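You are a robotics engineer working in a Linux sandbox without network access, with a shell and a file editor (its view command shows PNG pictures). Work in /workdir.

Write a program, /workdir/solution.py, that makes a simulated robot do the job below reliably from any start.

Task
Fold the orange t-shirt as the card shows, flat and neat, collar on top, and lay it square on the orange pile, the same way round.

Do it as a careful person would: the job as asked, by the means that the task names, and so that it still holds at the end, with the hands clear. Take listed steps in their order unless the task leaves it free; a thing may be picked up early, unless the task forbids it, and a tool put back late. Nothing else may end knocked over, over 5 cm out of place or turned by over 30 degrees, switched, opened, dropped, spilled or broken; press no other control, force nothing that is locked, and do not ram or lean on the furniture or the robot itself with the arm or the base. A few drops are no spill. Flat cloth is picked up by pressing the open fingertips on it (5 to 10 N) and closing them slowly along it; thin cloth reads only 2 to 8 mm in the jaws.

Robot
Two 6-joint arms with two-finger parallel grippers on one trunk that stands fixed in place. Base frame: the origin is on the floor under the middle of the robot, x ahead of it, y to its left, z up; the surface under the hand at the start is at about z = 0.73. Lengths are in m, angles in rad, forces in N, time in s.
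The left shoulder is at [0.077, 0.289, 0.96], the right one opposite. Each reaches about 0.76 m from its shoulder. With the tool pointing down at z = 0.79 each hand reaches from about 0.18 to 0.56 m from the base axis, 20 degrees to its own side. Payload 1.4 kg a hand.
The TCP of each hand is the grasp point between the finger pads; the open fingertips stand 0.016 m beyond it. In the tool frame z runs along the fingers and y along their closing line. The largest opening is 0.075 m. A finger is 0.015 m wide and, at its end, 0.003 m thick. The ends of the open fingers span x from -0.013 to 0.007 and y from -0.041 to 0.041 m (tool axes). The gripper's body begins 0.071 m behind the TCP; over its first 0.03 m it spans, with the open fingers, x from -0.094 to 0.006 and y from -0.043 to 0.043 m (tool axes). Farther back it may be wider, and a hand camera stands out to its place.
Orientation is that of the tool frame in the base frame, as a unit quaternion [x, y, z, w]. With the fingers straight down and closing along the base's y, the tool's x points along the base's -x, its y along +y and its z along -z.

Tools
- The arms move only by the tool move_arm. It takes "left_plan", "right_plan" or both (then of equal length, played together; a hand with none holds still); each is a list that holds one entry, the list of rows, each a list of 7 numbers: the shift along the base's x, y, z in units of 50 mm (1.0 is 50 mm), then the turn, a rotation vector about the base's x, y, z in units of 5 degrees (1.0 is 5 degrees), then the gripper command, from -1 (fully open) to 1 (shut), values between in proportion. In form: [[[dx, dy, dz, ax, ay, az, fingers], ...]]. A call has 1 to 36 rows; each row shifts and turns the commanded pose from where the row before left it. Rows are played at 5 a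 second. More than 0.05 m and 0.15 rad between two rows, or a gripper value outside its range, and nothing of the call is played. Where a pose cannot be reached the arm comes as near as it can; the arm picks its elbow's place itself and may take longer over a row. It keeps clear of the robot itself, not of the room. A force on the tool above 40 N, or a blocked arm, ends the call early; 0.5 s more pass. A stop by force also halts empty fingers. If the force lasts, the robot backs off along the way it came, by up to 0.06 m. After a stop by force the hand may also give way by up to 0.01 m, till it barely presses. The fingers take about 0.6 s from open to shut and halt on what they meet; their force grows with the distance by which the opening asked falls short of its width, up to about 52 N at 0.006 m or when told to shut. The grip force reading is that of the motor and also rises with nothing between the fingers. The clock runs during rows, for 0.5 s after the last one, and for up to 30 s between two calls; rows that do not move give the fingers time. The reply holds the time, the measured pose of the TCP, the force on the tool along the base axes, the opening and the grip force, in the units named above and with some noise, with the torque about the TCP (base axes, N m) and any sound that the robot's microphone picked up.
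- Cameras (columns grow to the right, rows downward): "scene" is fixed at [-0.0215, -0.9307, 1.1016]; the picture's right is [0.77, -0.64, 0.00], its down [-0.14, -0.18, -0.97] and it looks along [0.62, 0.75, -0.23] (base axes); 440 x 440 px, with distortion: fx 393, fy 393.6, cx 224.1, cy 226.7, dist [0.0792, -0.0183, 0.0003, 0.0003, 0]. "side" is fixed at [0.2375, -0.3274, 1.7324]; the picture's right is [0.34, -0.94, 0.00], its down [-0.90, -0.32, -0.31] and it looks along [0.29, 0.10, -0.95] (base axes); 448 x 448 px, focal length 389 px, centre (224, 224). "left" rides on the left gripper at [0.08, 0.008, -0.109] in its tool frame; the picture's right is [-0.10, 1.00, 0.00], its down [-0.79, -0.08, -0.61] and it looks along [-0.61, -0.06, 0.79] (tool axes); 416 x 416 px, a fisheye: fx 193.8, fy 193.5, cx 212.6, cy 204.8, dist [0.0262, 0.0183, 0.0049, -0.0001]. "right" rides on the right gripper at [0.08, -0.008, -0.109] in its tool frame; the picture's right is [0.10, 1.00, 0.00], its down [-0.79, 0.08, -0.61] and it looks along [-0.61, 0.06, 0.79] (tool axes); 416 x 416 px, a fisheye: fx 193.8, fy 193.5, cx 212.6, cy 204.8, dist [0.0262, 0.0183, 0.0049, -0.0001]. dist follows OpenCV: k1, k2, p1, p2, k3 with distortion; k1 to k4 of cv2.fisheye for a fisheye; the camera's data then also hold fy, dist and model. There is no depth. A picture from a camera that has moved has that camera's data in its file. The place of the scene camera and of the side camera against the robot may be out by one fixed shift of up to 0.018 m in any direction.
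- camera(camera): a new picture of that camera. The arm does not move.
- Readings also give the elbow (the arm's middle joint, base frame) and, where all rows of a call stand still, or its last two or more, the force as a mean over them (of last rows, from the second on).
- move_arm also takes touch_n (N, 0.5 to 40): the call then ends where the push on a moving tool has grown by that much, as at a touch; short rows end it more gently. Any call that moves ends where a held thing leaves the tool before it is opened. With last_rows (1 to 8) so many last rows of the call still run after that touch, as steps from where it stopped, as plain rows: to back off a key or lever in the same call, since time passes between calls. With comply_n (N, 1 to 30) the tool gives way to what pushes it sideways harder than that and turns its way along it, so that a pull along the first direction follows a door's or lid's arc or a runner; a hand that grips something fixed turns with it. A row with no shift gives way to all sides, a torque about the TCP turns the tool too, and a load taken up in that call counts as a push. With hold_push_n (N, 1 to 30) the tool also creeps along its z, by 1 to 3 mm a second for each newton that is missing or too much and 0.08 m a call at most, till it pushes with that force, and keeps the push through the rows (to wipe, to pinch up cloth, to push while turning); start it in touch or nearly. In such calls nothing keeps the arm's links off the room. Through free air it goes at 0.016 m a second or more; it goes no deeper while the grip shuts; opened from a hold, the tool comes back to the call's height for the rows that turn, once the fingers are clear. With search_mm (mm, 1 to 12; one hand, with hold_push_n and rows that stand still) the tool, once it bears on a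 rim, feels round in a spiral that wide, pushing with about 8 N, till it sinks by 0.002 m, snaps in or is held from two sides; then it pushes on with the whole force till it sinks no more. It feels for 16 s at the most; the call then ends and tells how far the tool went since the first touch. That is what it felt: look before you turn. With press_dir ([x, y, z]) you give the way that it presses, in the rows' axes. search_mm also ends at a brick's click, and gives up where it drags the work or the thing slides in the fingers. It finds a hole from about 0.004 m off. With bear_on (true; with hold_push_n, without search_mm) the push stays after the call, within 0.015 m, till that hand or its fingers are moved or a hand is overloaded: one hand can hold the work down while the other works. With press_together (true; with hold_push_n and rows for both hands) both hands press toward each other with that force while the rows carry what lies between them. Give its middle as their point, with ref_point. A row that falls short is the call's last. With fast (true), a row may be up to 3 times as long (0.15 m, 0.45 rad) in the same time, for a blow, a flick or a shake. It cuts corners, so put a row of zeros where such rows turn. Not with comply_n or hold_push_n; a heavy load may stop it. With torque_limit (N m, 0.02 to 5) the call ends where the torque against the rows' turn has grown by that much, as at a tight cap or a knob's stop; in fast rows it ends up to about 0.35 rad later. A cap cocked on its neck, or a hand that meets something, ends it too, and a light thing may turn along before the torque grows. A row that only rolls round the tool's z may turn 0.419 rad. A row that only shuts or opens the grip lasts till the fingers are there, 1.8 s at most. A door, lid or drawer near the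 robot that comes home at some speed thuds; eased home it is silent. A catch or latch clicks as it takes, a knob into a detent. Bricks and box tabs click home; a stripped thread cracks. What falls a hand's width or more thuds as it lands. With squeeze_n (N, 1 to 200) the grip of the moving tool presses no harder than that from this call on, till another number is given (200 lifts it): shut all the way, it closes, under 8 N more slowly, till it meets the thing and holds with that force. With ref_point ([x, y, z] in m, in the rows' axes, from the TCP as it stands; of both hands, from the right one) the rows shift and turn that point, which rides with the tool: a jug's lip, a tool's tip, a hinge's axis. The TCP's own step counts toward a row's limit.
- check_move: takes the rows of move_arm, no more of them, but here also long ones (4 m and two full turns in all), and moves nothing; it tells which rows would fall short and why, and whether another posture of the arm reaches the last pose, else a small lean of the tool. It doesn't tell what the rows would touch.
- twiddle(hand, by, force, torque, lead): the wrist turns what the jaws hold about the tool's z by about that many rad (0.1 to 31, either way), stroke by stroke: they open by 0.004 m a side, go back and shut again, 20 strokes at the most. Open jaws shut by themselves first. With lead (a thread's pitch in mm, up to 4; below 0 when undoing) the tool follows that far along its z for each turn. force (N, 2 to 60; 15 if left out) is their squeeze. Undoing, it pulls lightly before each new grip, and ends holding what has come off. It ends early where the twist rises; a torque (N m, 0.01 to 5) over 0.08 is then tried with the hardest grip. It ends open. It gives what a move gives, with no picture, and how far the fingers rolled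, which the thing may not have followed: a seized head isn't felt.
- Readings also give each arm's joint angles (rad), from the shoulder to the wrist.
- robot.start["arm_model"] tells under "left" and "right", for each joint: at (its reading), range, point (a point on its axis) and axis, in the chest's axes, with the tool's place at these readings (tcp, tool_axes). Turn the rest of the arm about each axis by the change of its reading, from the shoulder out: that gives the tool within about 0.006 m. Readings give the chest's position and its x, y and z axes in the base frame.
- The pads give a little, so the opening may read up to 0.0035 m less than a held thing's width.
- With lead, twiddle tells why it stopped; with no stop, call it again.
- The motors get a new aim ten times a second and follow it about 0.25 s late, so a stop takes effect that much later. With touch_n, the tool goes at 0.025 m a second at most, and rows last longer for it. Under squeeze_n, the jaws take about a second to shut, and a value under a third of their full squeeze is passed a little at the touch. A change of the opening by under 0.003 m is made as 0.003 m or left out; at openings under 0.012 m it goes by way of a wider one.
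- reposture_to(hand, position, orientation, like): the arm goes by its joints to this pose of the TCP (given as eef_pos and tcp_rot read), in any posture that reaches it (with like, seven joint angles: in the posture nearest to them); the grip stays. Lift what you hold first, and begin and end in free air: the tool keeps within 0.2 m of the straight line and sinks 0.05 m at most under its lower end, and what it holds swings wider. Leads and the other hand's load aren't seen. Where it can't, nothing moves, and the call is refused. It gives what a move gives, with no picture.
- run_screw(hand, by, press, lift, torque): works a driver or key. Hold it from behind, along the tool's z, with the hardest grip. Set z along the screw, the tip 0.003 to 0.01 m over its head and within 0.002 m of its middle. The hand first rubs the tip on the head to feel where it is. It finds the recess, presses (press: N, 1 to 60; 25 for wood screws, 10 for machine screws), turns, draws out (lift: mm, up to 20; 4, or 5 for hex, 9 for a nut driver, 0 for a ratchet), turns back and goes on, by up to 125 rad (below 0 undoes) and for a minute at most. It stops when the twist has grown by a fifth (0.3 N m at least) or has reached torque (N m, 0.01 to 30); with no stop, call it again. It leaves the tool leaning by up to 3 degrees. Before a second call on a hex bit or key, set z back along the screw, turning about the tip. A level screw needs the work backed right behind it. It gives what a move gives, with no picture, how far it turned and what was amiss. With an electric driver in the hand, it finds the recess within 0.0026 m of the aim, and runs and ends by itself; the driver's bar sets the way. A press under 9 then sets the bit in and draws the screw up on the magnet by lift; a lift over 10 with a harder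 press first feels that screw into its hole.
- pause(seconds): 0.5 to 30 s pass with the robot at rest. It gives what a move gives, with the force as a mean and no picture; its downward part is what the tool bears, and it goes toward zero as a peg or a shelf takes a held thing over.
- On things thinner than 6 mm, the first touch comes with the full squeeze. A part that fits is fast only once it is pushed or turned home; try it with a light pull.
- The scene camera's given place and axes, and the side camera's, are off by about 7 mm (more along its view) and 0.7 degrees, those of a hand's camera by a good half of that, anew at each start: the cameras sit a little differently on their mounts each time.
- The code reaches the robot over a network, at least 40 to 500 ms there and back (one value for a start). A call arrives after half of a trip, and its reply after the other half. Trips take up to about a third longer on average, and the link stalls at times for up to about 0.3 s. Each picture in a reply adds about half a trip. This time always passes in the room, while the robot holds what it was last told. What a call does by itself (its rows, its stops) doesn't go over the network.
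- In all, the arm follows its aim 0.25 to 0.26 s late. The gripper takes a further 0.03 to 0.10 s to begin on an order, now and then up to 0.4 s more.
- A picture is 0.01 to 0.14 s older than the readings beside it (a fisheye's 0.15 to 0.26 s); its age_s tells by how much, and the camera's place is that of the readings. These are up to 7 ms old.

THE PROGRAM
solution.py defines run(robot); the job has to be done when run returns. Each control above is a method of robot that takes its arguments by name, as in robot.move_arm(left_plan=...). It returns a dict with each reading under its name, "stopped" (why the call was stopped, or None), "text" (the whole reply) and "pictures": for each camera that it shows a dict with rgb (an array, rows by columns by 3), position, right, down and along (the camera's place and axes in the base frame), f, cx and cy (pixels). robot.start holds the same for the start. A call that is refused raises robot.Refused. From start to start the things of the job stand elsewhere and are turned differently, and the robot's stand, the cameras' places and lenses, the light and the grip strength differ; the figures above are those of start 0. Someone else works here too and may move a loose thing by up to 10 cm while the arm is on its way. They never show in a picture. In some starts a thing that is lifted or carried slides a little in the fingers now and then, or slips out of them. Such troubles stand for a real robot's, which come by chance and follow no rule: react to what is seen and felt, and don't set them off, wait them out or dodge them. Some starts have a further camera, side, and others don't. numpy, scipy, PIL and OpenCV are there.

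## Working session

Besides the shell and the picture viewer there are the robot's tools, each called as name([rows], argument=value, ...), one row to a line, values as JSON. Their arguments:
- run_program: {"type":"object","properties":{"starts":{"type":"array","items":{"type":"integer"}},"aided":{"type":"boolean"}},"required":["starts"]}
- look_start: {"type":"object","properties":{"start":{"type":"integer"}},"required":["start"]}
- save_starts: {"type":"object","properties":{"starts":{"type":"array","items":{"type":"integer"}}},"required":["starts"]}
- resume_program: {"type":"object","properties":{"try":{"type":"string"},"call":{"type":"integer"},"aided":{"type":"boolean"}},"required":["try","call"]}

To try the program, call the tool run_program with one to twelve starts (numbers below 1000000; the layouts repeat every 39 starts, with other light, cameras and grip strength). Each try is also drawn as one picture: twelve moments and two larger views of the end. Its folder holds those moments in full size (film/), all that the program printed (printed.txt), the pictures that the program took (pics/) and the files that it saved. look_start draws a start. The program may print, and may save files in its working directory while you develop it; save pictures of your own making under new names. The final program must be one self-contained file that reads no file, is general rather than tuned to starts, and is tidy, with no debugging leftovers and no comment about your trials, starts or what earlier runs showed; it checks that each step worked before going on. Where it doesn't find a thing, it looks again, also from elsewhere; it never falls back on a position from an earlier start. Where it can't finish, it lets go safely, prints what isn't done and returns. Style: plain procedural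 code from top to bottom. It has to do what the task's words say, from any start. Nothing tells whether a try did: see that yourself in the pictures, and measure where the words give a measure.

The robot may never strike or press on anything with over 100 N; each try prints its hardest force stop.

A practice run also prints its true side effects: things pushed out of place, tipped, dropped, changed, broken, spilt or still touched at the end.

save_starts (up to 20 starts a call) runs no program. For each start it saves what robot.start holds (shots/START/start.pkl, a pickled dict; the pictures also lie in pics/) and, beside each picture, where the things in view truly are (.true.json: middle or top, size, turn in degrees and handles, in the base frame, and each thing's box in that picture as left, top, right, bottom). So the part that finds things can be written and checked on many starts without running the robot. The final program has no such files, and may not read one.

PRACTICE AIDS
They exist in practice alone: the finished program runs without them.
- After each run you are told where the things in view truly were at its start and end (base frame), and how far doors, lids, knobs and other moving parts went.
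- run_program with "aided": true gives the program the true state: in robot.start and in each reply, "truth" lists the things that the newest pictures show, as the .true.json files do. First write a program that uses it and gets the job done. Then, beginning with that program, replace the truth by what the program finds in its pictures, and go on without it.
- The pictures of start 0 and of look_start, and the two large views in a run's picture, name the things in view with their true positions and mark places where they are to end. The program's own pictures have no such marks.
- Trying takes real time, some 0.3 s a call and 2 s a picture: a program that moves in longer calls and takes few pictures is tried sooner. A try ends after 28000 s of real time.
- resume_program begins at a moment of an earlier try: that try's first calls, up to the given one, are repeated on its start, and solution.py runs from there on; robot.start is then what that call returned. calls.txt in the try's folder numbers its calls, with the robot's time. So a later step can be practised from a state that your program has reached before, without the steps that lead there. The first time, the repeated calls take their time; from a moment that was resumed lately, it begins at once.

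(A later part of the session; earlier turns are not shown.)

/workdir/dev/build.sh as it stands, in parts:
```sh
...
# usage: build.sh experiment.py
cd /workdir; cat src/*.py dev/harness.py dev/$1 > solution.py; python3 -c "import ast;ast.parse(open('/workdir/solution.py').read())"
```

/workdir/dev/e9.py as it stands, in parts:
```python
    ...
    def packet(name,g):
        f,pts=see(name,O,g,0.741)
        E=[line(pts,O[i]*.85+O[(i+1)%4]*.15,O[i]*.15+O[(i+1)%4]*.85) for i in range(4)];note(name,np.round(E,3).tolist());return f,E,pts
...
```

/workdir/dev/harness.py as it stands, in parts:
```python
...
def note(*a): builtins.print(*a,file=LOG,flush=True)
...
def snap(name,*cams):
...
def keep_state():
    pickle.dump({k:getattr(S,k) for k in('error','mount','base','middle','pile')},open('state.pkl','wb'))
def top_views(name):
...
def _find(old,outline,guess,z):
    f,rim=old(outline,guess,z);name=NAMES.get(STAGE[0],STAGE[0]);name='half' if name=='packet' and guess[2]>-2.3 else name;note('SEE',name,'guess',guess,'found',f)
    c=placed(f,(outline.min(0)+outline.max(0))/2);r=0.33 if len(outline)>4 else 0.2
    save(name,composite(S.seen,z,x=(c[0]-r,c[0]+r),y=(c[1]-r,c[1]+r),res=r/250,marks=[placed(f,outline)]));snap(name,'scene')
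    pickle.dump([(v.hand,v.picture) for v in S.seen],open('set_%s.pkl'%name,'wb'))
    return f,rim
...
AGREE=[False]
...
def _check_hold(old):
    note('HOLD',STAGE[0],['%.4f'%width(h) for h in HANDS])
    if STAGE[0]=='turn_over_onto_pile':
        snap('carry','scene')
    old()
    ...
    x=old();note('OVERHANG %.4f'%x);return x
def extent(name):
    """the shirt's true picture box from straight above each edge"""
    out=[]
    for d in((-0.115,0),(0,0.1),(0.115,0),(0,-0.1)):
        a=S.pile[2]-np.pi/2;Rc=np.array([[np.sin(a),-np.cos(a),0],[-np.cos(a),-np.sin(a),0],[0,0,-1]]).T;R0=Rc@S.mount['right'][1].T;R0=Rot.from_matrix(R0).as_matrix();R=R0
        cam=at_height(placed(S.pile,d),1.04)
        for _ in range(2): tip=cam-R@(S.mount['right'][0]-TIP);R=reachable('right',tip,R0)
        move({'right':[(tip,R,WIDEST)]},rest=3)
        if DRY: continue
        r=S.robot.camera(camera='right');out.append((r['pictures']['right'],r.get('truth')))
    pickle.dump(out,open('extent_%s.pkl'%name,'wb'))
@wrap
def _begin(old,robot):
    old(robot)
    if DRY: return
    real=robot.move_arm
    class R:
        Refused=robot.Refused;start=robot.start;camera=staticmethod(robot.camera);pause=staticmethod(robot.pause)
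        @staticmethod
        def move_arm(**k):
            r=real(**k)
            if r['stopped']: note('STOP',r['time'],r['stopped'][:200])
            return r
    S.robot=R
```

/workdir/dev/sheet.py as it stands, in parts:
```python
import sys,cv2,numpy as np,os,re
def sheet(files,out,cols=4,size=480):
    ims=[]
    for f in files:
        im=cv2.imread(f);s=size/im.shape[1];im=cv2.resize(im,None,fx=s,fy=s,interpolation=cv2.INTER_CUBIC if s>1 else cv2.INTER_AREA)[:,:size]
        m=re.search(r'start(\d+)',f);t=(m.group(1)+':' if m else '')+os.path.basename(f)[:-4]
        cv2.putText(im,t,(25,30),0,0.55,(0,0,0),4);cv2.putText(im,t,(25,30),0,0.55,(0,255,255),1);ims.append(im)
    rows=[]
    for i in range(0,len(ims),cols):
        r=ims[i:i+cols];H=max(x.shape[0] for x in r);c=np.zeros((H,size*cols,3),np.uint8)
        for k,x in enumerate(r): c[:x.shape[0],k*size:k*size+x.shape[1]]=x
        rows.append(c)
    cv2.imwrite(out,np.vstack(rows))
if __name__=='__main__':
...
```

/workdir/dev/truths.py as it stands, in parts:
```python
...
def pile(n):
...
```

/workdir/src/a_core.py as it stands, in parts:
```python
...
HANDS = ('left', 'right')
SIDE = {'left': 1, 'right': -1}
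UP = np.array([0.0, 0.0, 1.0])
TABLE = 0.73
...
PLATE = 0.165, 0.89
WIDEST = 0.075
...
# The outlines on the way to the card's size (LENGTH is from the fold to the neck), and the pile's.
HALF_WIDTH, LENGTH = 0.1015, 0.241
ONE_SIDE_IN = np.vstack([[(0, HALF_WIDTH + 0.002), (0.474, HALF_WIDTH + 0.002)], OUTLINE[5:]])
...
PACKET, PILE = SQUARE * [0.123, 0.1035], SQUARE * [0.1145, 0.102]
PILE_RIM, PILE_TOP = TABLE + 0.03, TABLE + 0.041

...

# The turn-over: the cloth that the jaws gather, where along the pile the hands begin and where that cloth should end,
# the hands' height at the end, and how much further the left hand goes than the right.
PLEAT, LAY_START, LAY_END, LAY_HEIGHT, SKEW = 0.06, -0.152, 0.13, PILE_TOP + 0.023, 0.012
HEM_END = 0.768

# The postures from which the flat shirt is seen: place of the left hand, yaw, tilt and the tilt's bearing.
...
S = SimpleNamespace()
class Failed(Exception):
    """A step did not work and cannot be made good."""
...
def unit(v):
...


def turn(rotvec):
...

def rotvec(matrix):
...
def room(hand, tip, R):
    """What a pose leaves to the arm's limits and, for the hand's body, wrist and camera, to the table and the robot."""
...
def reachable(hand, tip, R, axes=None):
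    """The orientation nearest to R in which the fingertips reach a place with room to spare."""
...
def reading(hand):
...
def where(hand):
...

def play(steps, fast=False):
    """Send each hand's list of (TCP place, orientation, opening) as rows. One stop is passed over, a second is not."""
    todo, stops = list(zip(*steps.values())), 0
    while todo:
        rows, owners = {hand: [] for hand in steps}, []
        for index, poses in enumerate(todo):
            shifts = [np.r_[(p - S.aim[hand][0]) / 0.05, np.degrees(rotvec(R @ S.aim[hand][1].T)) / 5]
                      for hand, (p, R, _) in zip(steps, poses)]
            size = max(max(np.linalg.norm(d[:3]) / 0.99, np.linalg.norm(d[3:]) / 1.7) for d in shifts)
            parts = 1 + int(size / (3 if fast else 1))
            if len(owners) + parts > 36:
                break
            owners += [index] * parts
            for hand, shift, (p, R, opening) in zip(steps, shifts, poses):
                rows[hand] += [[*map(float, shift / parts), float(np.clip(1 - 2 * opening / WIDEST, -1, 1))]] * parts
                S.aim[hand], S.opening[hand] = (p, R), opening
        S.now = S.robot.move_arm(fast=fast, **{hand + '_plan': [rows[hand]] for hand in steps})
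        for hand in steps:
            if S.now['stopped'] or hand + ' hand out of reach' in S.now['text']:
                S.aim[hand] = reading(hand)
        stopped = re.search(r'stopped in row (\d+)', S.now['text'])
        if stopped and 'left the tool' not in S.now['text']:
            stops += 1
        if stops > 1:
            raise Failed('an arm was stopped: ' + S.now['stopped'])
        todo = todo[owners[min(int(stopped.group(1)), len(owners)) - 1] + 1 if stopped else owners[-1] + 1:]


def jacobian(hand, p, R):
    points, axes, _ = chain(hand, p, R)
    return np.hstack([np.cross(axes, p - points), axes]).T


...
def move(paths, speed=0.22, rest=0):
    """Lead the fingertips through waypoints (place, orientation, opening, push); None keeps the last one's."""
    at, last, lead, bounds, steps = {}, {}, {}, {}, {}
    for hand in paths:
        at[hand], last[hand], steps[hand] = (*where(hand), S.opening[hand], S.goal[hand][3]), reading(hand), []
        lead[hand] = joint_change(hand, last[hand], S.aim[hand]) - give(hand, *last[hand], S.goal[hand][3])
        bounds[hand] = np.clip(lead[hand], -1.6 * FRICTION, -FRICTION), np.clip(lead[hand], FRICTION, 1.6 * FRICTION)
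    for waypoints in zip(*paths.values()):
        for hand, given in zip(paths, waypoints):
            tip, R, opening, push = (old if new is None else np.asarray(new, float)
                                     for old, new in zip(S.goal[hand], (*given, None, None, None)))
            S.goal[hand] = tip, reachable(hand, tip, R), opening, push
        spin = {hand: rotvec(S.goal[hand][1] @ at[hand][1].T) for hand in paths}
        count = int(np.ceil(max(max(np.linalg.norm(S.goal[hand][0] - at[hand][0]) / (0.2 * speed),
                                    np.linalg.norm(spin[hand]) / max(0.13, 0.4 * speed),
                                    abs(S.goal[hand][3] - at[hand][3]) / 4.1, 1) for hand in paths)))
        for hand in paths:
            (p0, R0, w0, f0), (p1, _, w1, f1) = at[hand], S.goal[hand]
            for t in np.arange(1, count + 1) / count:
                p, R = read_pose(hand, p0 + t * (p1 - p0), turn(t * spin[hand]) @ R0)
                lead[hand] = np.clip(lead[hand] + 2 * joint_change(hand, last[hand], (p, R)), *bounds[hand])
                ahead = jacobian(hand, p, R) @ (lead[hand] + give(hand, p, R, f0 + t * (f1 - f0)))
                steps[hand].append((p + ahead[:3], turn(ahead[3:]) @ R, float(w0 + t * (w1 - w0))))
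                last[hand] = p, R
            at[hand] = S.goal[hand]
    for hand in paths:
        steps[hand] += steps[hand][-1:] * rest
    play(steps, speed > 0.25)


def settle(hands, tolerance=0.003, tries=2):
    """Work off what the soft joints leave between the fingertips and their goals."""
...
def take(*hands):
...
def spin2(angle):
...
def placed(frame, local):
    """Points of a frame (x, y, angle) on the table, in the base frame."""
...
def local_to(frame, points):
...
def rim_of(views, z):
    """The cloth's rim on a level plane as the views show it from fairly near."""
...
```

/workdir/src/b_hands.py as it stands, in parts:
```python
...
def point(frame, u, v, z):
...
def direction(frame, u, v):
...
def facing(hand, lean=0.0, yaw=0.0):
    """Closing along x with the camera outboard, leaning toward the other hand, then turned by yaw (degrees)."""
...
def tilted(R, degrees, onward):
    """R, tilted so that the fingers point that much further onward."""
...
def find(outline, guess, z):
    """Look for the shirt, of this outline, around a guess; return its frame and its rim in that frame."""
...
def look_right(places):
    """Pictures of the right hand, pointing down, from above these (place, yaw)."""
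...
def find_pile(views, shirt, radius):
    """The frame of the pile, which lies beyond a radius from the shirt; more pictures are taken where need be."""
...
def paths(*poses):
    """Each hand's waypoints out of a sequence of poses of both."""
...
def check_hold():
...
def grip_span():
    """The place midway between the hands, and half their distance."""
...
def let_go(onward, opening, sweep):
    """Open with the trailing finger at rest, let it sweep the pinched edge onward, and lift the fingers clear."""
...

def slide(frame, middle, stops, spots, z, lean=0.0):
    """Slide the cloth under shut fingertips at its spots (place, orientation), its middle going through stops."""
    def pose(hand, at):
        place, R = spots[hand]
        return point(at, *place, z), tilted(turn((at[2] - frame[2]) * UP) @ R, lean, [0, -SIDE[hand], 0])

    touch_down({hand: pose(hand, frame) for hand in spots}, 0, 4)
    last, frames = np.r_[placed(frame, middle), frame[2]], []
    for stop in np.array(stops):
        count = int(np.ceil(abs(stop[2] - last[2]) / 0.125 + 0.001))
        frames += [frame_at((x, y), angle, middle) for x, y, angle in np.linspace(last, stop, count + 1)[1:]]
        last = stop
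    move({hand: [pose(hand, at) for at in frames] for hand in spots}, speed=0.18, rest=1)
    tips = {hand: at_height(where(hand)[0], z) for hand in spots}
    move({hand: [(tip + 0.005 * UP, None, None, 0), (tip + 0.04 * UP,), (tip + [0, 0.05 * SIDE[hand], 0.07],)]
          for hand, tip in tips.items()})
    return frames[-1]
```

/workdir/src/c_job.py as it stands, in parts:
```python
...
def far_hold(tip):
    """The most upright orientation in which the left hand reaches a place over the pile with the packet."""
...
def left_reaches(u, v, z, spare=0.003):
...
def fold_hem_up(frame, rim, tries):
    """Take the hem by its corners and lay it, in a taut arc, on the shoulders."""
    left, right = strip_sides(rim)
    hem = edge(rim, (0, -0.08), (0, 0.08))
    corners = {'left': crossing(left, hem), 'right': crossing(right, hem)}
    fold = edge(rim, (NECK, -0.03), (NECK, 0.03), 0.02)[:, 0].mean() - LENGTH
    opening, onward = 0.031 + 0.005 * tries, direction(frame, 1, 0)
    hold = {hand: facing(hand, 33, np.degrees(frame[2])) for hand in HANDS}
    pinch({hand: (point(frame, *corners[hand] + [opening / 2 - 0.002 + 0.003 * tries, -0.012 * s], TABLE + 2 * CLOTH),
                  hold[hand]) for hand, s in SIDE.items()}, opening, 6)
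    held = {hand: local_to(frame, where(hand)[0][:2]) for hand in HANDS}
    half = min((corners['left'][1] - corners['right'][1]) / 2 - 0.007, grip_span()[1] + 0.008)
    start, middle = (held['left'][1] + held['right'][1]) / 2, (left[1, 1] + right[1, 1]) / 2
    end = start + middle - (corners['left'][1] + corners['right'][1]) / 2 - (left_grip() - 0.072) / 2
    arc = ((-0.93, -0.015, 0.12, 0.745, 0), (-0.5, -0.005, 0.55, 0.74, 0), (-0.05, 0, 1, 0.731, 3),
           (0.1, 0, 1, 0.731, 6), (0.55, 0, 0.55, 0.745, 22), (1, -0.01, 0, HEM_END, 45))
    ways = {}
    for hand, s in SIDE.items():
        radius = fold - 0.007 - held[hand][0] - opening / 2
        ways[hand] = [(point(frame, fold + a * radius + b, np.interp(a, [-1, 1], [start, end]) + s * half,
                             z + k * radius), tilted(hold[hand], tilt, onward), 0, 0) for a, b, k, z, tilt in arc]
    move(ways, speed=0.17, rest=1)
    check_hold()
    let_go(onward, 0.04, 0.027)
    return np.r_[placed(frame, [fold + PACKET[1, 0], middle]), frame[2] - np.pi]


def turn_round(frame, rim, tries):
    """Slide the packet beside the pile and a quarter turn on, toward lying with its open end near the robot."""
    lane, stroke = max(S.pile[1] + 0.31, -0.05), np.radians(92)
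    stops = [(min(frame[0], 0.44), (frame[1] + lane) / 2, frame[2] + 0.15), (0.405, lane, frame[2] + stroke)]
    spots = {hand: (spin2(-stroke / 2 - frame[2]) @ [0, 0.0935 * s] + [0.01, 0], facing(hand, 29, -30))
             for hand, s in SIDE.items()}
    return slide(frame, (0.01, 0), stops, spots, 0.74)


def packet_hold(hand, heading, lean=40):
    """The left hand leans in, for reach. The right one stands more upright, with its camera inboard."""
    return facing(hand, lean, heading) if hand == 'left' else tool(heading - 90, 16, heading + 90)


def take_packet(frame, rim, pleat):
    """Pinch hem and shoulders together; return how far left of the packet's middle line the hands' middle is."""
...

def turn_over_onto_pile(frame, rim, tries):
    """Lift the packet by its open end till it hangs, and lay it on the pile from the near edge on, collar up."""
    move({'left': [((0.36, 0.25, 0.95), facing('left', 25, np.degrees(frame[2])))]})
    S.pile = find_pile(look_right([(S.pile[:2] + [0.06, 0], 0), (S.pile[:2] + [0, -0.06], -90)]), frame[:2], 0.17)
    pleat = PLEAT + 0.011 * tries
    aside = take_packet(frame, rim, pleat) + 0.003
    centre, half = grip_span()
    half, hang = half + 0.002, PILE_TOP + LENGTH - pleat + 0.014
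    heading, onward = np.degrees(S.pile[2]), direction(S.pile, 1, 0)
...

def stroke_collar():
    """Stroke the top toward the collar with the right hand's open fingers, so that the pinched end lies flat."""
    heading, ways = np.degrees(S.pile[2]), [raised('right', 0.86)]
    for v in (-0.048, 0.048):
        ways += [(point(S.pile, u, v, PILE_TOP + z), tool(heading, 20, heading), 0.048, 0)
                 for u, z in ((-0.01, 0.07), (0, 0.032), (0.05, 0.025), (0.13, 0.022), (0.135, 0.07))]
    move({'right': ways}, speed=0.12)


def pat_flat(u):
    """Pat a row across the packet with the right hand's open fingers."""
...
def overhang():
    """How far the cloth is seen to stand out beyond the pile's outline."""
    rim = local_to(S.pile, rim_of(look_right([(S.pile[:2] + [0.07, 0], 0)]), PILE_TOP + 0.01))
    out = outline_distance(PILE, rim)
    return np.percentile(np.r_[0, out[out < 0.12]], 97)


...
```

View /tmp/s.png

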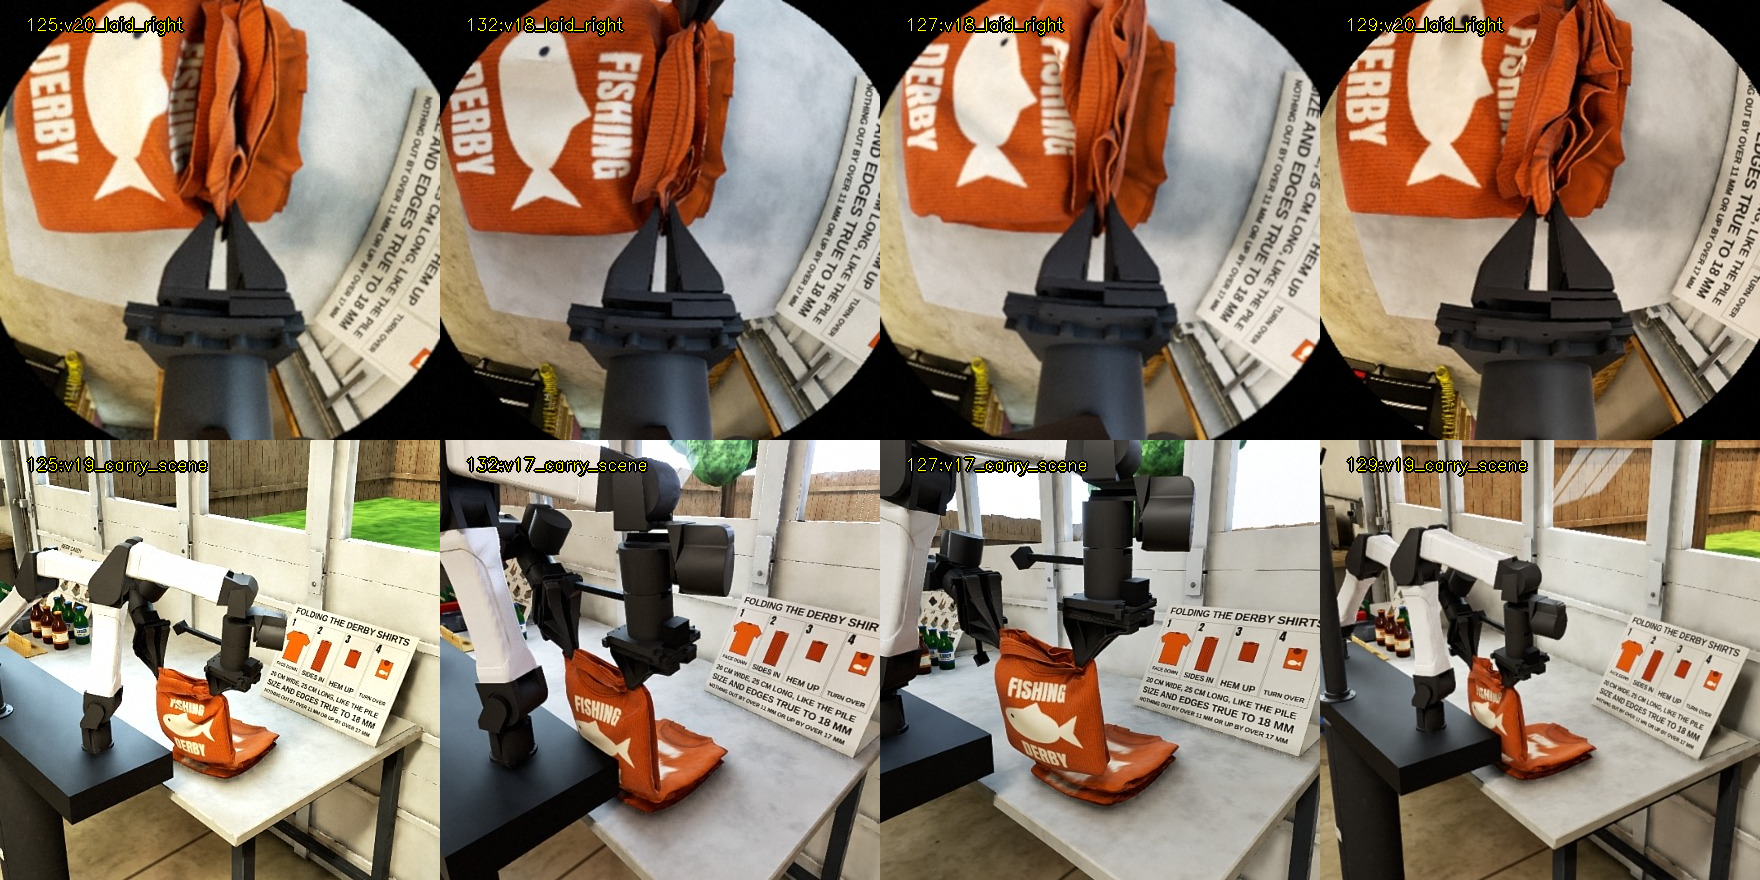

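```bash
cd /workdir && tail -12 runs/023_start126/log.txt | cut -c1-260; python3 dev/sheet.py 3 500 $(for n in 126 131 125; do ls runs/023_start$n/pics/*right.png | tail -1; done)
```

```text
  t=282.1 w=1810 r [ 0.5164 -0.3934  0.9256] err[1 1 0] F[-9  1 -2] w0.0748 g0 
  t=284.5 w=1813 r [ 0.565  -0.5205  0.9343] err[ 0 -6  1] F[-6  2 -1] w0.0748 g0 
  t=286.7 w=1816 r [ 0.4289 -0.5099  0.9182] err[-7 -3 -6] F[ 4 -2  1] w0.0748 g0 
  t=288.5 w=1819 r [ 0.4597 -0.4465  0.9132] err[-1  4 -1] F[-8  3 -3] w0.0748 g0 
   truth {'centre': [0.392, -0.385, 0.782], 'corners': [[0.511, -0.5, 0.785], [0.523, -0.327, 0.746], [0.278, -0.285, 0.732], [0.31, -0.462, 0.781]], 'top_z': 0.815, 'own_corners': [[0.487, -0.373, 0.774], [0.332, -0.294, 0.732], [0.354, -0.412, 0.772], [0.4, 
   pile end2 [0.391, -0.419, 0.761] -77.0
  t=294.0 w=1826 r [ 0.2784 -0.4566  0.8893] err[-3  1 -4] F[4 1 0] w0.0748 g0 
  t=296.2 w=1829 r [ 0.3731 -0.3329  0.8897] err[ 0  3 -4] F[-3 -2  0] w0.0748 g0 
  t=298.4 w=1831 r [ 0.5089 -0.4097  0.8891] err[ 3  0 -4] F[-5 -1  1] w0.0748 g0 
  t=302.1 w=1835 r [ 0.3255 -0.5747  0.9195] err[-10   2 -10] F[1 0 2] w0.0748 g0 
  t=304.0 w=1839 r [ 0.3498 -0.5497  0.9278] err[-110 -132  -57] F[-5 -1  1] w0.0748 g0  right hand out of reach, approached as far as the arm can: row 5 (row 5: joint 4 at its end (1 is at the shoulder); short by 0.007 m and 0.07 rad)
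OVERHANG 0.0041
```

View /tmp/s.png

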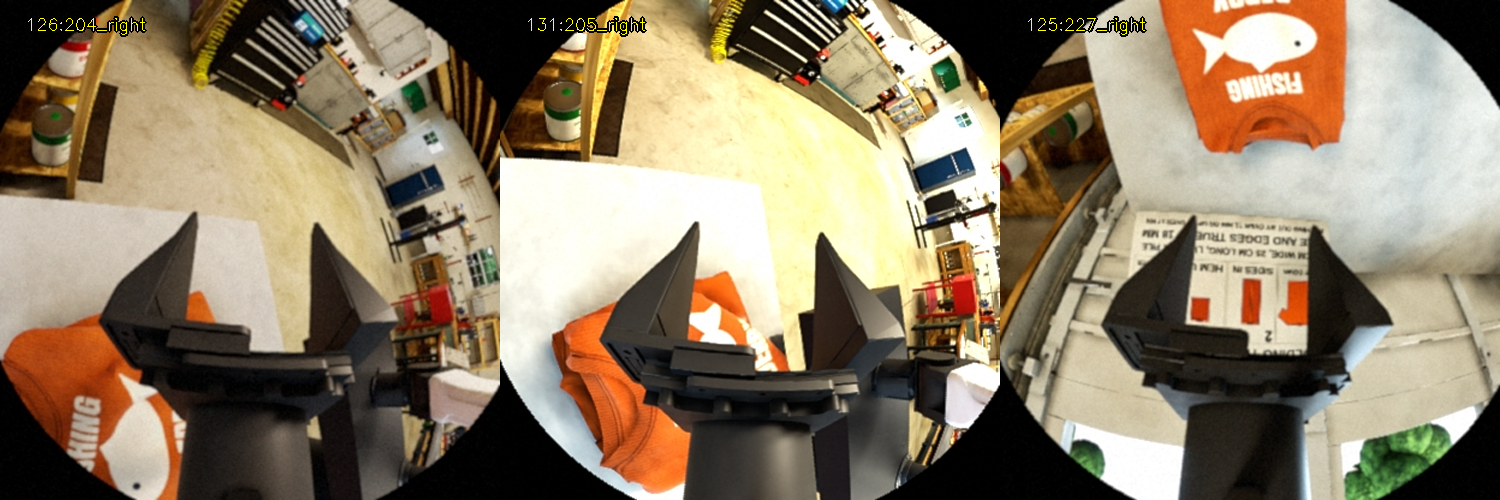

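```bash
cd /workdir && cp -r src src_023
python3 - <<'E'
import re
p='src/a_core.py';s=open(p).read()
a=s.index('def play(');b=s.index('def jacobian(')
s=s[:a]+'''def rows_between(old, new, fast):
    """Equal rows that take each hand from its old (TCP place, orientation) to its new one, with an opening."""
    shifts = {hand: np.r_[(p - old[hand][0]) / 0.05, np.degrees(rotvec(R @ old[hand][1].T)) / 5]
              for hand, (p, R, _) in new.items()}
    size = max(max(np.linalg.norm(d[:3]) / 0.99, np.linalg.norm(d[3:]) / 1.7) for d in shifts.values())
    parts = 1 + int(size / (3 if fast else 1))
    return [{hand: [*map(float, d / parts), float(np.clip(1 - 2 * new[hand][2] / WIDEST, -1, 1))]
             for hand, d in shifts.items()}] * parts


def play(steps, fast=False):
    """Play each hand's list of (TCP place, orientation, opening). One stop, or a few short rows, are passed over."""
    todo, trouble = [dict(zip(steps, poses)) for poses in zip(*steps.values())], 0
    while todo:
        rows, owners = [], []
        for index, (old, new) in enumerate(zip([S.aim] + todo, todo)):
            rows += rows_between(old, new, fast)
            owners += [index] * (len(rows) - len(owners))
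        rows = rows[:36] if len(rows) <= 36 else rows[:owners.index(owners[36])]
        S.now = S.robot.move_arm(fast=fast, **{hand + '_plan': [[row[hand] for row in rows]] for hand in steps})
        cut = re.search(r'(?:stopped in|as the arm can:) row (\\d+)', S.now['text'])
        rows = rows[:max(int(cut.group(1)), 1)] if cut else rows
        for hand in steps:
            for row in np.array([row[hand] for row in rows]):
                S.aim[hand] = S.aim[hand][0] + 0.05 * row[:3], turn(np.radians(5 * row[3:6])) @ S.aim[hand][1]
            if S.now['stopped'] or hand + ' hand out of reach' in S.now['text']:
                S.aim[hand] = reading(hand)
            S.opening[hand] = todo[owners[len(rows) - 1]][hand][2]
        if cut and 'left the tool' not in S.now['text']:
            trouble += 4 if S.now['stopped'] else 1
        if trouble > 7:
            raise Failed(S.now['stopped'] or 'a place was out of reach')
        todo = todo[owners[len(rows) - 1] + 1:]


def swing(hand, tip, old, new):
    """The turn from one orientation to another: the long way round where the short one meets the wrist's stop."""
    short = rotvec(new @ old.T)
    ways = [short, short - 2 * np.pi * unit(short)][:1 + (np.linalg.norm(short) > 2.1)]
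    return max(ways, key=lambda way: room(hand, tip, turn(way / 2) @ old))


'''+s[b:]
s=s.replace("spin = {hand: rotvec(S.goal[hand][1] @ at[hand][1].T) for hand in paths}","spin = {hand: swing(hand, S.goal[hand][0], at[hand][1], S.goal[hand][1]) for hand in paths}")
s=s.replace('''# The turn-over: the cloth that the jaws gather, where along the pile the hands begin and where that cloth should end,
# the hands' height at the end, and how much further the left hand goes than the right.
PLEAT, LAY_START, LAY_END, LAY_HEIGHT, SKEW = 0.06, -0.152, 0.13, PILE_TOP + 0.023, 0.012
HEM_END = 0.768
''','''# The turn-over: the cloth that the jaws gather, where along the pile the hands begin, where that cloth should end,
# and the hands' height at the end.
PLEAT, LAY_START, LAY_END, LAY_HEIGHT = 0.064, -0.152, 0.13, PILE_TOP + 0.023
GAIN_SHIFT, GAIN_SKEW, RELAY = 1.0, 0.0, 0.004
''')
s=s.replace("HALF_WIDTH, LENGTH = 0.1015, 0.241","HALF_WIDTH, LENGTH = 0.1015, 0.239")
s=s.replace("PILE_RIM, PILE_TOP = TABLE + 0.03, TABLE + 0.041","PACKET_RIM, PILE_RIM, PILE_TOP = TABLE + 0.011, TABLE + 0.03, TABLE + 0.041")
open(p,'w').write(s)

p='src/b_hands.py';s=open(p).read()
s=s.replace("def slide(frame, middle, stops, spots, z, lean=0.0):","def slide(frame, middle, stops, spots, z, lean=0.0, follow=1.0):")
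s=s.replace("tilted(turn((at[2] - frame[2]) * UP) @ R, lean","tilted(turn(follow * (at[2] - frame[2]) * UP) @ R, lean")
open(p,'w').write(s)

p='src/c_job.py';s=open(p).read()
s=s.replace("(1, -0.01, 0, HEM_END, 45)","(1, -0.01, 0, 0.762, 45)")
a=s.index('def turn_round(');b=s.index('def packet_hold(')
s=s[:a]+'''def pickup():
    """The frame, beside the pile, in which both hands can take the packet by its open end."""
    lane = max(S.pile[1] + 0.31, -0.05)
    return np.array([0.415, lane, np.radians(16 + 70 * lane)])


def turn_round(frame, rim, tries):
    """Slide the packet, pressed along a diagonal, toward its pickup frame; a stroke turns it a quarter at the most."""
    goal, yields = pickup(), 0.89
    way = np.copysign(1, goal[2] - frame[2])
    first = way * ((way * frame[2] + np.pi / 4 + 1.05) % (np.pi / 2) - 1.05)
    stroke = way * min(abs(goal[2] - frame[2]) / yields, 0.9 - way * first)
    stops = [(min(frame[0], 0.44), (frame[1] + goal[1]) / 2, frame[2] + stroke / 10), (*goal[:2], frame[2] + stroke)]
    spots = {hand: (spin2(first - frame[2]) @ [0, 0.0935 * s] + [0.007, 0], facing(hand, 29, np.degrees(first) / 2))
             for hand, s in SIDE.items()}
    slide(frame, (0, 0), stops, spots, 0.74, follow=0.5)
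    return np.r_[goal[:2], frame[2] + yields * stroke]


'''+s[b:]
a=s.index('def turn_over_onto_pile(');b=s.index('def stroke_collar(')
s=s[:a]+'''def look_at_pile():
    return look_right([(S.pile[:2] + [0.06, 0], 0), (S.pile[:2] + [0, -0.06], -90)])


def fold_offset():
    """How far left of the pile's middle the right hand sees the fold end of the half-laid packet."""
    u, v = local_to(S.pile, rim_of(take('right'), PILE_TOP + 0.015)).T
    sides = [s * v[(u > -0.1) & (u < -0.065) & (s * v > 0.06) & (s * v < 0.16)] for s in (1, -1)]
    out = [max(np.percentile(side, 70) - 0.1, 0) if len(side) else 0 for side in sides]
    return (out[0] - out[1]) / max(np.count_nonzero(out), 1)


def turn_over_onto_pile(frame, rim, tries):
    """Lift the packet by its open end till it hangs, and lay it on the pile from the near edge on, collar up."""
    for _ in range(3):
        if np.any(np.abs(frame - pickup()) > [0.025, 0.025, 0.11]):
            frame, rim = find(PACKET, turn_round(frame, rim, tries), PACKET_RIM)
    move({'left': [((0.36, 0.25, 0.95), facing('left', 25, np.degrees(frame[2])))]})
    S.pile = find_pile(look_at_pile(), frame[:2], 0.17)
    pleat = PLEAT + 0.008 * tries
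    aside = take_packet(frame, rim, pleat) + 0.002
    centre, half = grip_span()
    half, hang = half + 0.002, PILE_TOP + LENGTH - pleat + 0.016
    heading, onward = np.degrees(S.pile[2]), direction(S.pile, 1, 0)
    first = max(LAY_START, (PLATE[0] + 0.007 - S.pile[0] + half * abs(onward[1])) / onward[0])
    end, off = LAY_END - pleat, 0.0
    start = np.r_[centre, frame[2]]
    midway = (start + np.r_[placed(S.pile, [first, 0]), S.pile[2]]) / 2

    def carried(at, u, z, lean=40):
        return {hand: (point(at, u, s * half, z), packet_hold(hand, np.degrees(at[2]), lean), 0, 0)
                for hand, s in SIDE.items()}

    def on_way(s, t):
        """Where over the pile a hand is after a share of the way along it."""
        rise, skew = np.interp(t, [0, 0.27, 0.66, 0.88, 1], [1, 0.82, 0.46, 0.2, 0]), -s * GAIN_SKEW * off / 2
        return np.array([first + t * (end - first + skew), aside + s * half + t * shift - (1 - t) * GAIN_SHIFT * off,
                         LAY_HEIGHT + rise * (hang - LAY_HEIGHT + skew)])

    shift = next((d for d in np.arange(0, 0.01, 0.002) if left_reaches(end, aside + half + d, LAY_HEIGHT)), 0.01)
    last = next((t for t in np.arange(1, 0.6, -0.03) if left_reaches(*on_way(1, t))), 0.6)
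    stretched = far_hold(point(S.pile, *on_way(1, last)))

    def laid(t, higher=0.0, further=0.0):
        left = stretched if t > 0.5 else facing('left', 60, min(heading, 90 * t - 10 - 0.3 * heading))
        right = tilted(packet_hold('right', heading), np.interp(t, [0.66, 1], [0, 8]), onward)
        return {'left': (point(S.pile, *on_way(1, min(t, last)) + [0, further, higher]), left, 0, 0),
                'right': (point(S.pile, *on_way(-1, t) + [0, further, higher]), right, 0, 0)}

    move(paths(carried(start, 0.01, 0.8), carried(start, 0.035, 0.88), carried(start, 0.06, 0.95),
               carried(start, 0.05, hang + 0.035, 45), carried(midway, 0.03, hang + 0.035, 50),
               laid(0, 0.035, 0.03), laid(0, 0.032, 0.008)), speed=0.13)
    for attempts_left in (2, 1, 0):
        move(paths(laid(0, 0.03)), speed=0.08, rest=6)
        settle(HANDS, 0.004, 1)
        check_hold()
        move(paths(*[laid(t) for t in (0, 0.27, 0.66)]), speed=0.12, rest=3)
        seen = fold_offset()
        if abs(seen) < RELAY or not attempts_left:
            break
        move(paths(laid(0.27), laid(0), laid(0, 0.03)), speed=0.12)
        off = np.clip(off + seen, -0.03, 0.03)
    move(paths(laid(0.88), laid(1)), speed=0.12, rest=2)
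    let_go(onward, 0.05, 0.116 - end)
    move({'left': [(where('left')[0] + [0, 0.1, 0.06], facing('left', 55)), ((0.36, 0.2, 0.97), facing('left', 25))]})
    return S.pile


'''+s[b:]
s=s.replace('''def stroke_collar():''','''def stroke_collar(lanes, height):''').replace("    for v in (-0.048, 0.048):\n","    for v in lanes:\n")
s=s.replace("((-0.01, 0.07), (0, 0.032), (0.05, 0.025), (0.13, 0.022), (0.135, 0.07))","((-0.01, 0.07), (0, 0.032), (0.05, height + 0.003), (0.13, height), (0.135, 0.07))")
s=s.replace("        stroke_collar()\n        pat_flat(-0.077)\n        pat_flat(-0.01)\n","        stroke_collar((-0.048, 0.048), 0.022)\n        stroke_collar((0,), 0.017)\n        for u in (-0.077, -0.01, 0.06):\n            pat_flat(u)\n")
s=s.replace("rim_of(look_right([(S.pile[:2] + [0.07, 0], 0)]), PILE_TOP + 0.01)","rim_of(look_at_pile(), PILE_TOP + 0.01)")
open(p,'w').write(s)

p='dev/harness.py';s=open(p).read()
a=s.index('def extent(');b=s.index('@wrap\ndef _begin')
s=s[:a]+'''MID=[0]
@wrap
def _fold_offset(old):
    if DRY: MID[0]+=1;return 0.012 if MID[0]==1 else 0
    global take
    real=take;V=real('right');take=lambda *a:V
    try: x=old()
    finally: take=real
    name='mid%d'%MID[0];MID[0]+=1;note('MID',name,'%.4f'%x);pickle.dump([(v.hand,v.picture) for v in V+real('left')],open('set_%s.pkl'%name,'wb'));keep_state();snap(name,'scene')
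    return x
'''+s[b:]
s=s.replace("name='half' if name=='packet' and guess[2]>-2.3 else name;","name=('packet' if guess[2]<-2.3 else 'half' if guess[2]<-0.8 else 'round') if len(outline)==4 else name;")
s=s.replace("snap('carry','scene')","snap('carry%d'%MID[0],'scene')")
open(p,'w').write(s)
E
cat > dev/v1.py <<'E'
ORDER=[9,12,14,8,15,19,0,10,3,11,1,16]
_i=ORDER.index(START%39) if START%39 in ORDER else 0
GAIN_SHIFT,GAIN_SKEW=[(1,0),(0,0.8),(0.5,0.4)][_i%3]
PLEAT=[0.061,0.067][(_i//3)%2]
note('VAR shift',GAIN_SHIFT,'skew',GAIN_SKEW,'pleat',PLEAT)
AGREE[0]=True
_n=[0]
@wrap
def _stroke_collar(old,*a):
    snap('end0','scene') if _n[0]==0 else top_views('end1')
    _n[0]+=1;old(*a)
@wrap
def _overhang(old):
    top_views('end2');return old()
E
bash dev/build.sh v1.py && time python3 dev/mock.py 0 1 3 4 9 10 11 14 17 2>&1 | tail -120
```

```text
start 0 [ 0.224 -0.05   0.   ] [ 0.345  -0.417   0.0349]
  call 47 turn_round left to [0.6549 0.0671 0.74  ] room 0.032 camz 0.746 camx 0.645
  call 48 turn_round left to [0.3426 0.0012 0.74  ] room 0.021 camz 0.755 camx 0.280
  call 79 turn_over_onto_pile GAP 0.019 rail upper t=193
  call 80 turn_over_onto_pile GAP 0.020 rail upper t=195
  call 82 turn_over_onto_pile GAP 0.016 rail upper t=199
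  time 274 calls 99
start 1 [ 0.174 -0.05   0.   ] [ 0.351  -0.454   0.3665]
  call 47 turn_round left to [0.6549 0.0671 0.74  ] room 0.032 camz 0.746 camx 0.645
  call 48 turn_round left to [0.3426 0.0012 0.74  ] room 0.021 camz 0.755 camx 0.280
  call 75 turn_over_onto_pile GAP -0.027 rail upper t=180
  call 76 turn_over_onto_pile GAP -0.020 rail upper t=187
  call 77 turn_over_onto_pile GAP -0.012 rail upper t=190
  call 78 turn_over_onto_pile GAP -0.022 rail upper t=191
  call 79 turn_over_onto_pile GAP -0.022 rail upper t=194
  call 80 turn_over_onto_pile GAP -0.016 rail upper t=197
  call 81 turn_over_onto_pile GAP -0.018 rail upper t=200
  call 82 turn_over_onto_pile GAP -0.018 rail upper t=201
  time 278 calls 99
start 3 [0.224 0.1   0.   ] [ 0.372  -0.257  -0.0873]
  call 32 turn_collar_away right to [0.661  0.0208 0.736 ] room 0.017 camz 0.744 camx 0.431
  time 273 calls 99
start 4 [0.174 0.    0.   ] [ 0.333  -0.378  -0.2618]
  call 32 turn_collar_away right to [ 0.661  -0.0489  0.736 ] room 0.018 camz 0.765 camx 0.440
  call 83 turn_over_onto_pile left to [ 0.4967 -0.3059  0.854 ] room 0.017 camz 0.759 camx 0.424
  time 272 calls 98
start 9 [0.174 0.    0.   ] [ 0.391  -0.419   0.2269]
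  call 32 turn_collar_away right to [ 0.661  -0.0489  0.736 ] room 0.018 camz 0.765 camx 0.440
  time 275 calls 99
start 10 [ 0.224 -0.1    0.   ] [ 0.381  -0.475   0.1396]
  call 32 turn_collar_away right to [ 0.661  -0.0592  0.736 ] room 0.018 camz 0.765 camx 0.445
  call 47 turn_round left to [0.6549 0.0671 0.74  ] room 0.032 camz 0.746 camx 0.645
  call 48 turn_round left to [0.3426 0.0012 0.74  ] room 0.021 camz 0.755 camx 0.280
  call 83 turn_over_onto_pile left to [ 0.4283 -0.3503  0.794 ] room 0.013 camz 0.759 camx 0.309
  call 84 turn_over_onto_pile left to [ 0.4969 -0.3321  0.8552] room 0.004 camz 0.750 camx 0.372
  time 276 calls 99
start 11 [0.224 0.1   0.   ] [ 0.449  -0.318   0.2094]
  call 32 turn_collar_away right to [0.661  0.0208 0.736 ] room 0.017 camz 0.744 camx 0.431
  time 275 calls 99
start 14 [0.174 0.    0.   ] [ 0.33   -0.386   0.2618]
  call 32 turn_collar_away right to [ 0.661  -0.0489  0.736 ] room 0.018 camz 0.765 camx 0.440
  call 75 turn_over_onto_pile GAP -0.001 rail upper t=179
  call 76 turn_over_onto_pile GAP 0.005 rail upper t=186
  call 77 turn_over_onto_pile GAP -0.002 rail upper t=188
  call 78 turn_over_onto_pile GAP 0.004 rail upper t=189
  call 79 turn_over_onto_pile GAP -0.003 rail upper t=193
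  call 80 turn_over_onto_pile GAP 0.004 rail upper t=196
  call 81 turn_over_onto_pile GAP -0.003 rail upper t=198
  call 82 turn_over_onto_pile GAP 0.003 rail upper t=199
  time 275 calls 99
start 17 [ 0.174 -0.05   0.   ] [ 0.316  -0.436  -0.0175]
  call 47 turn_round left to [0.6549 0.0671 0.74  ] room 0.032 camz 0.746 camx 0.645
  call 48 turn_round left to [0.3426 0.0012 0.74  ] room 0.021 camz 0.755 camx 0.280
  call 75 turn_over_onto_pile GAP 0.008 rail upper t=180
  call 76 turn_over_onto_pile GAP 0.008 rail upper t=186
  call 77 turn_over_onto_pile GAP 0.008 rail upper t=188
  call 78 turn_over_onto_pile GAP 0.010 rail upper t=190
  call 79 turn_over_onto_pile GAP 0.004 rail upper t=193
  call 80 turn_over_onto_pile GAP 0.004 rail upper t=196
  call 81 turn_over_onto_pile GAP 0.007 rail upper t=198
  call 82 turn_over_onto_pile GAP 0.002 rail upper t=199
  call 84 turn_over_onto_pile left to [ 0.4585 -0.3307  0.854 ] room 0.017 camz 0.755 camx 0.375
  time 275 calls 99
real	1m8.982s
user	1m7.673s
sys	0m0.160s
```

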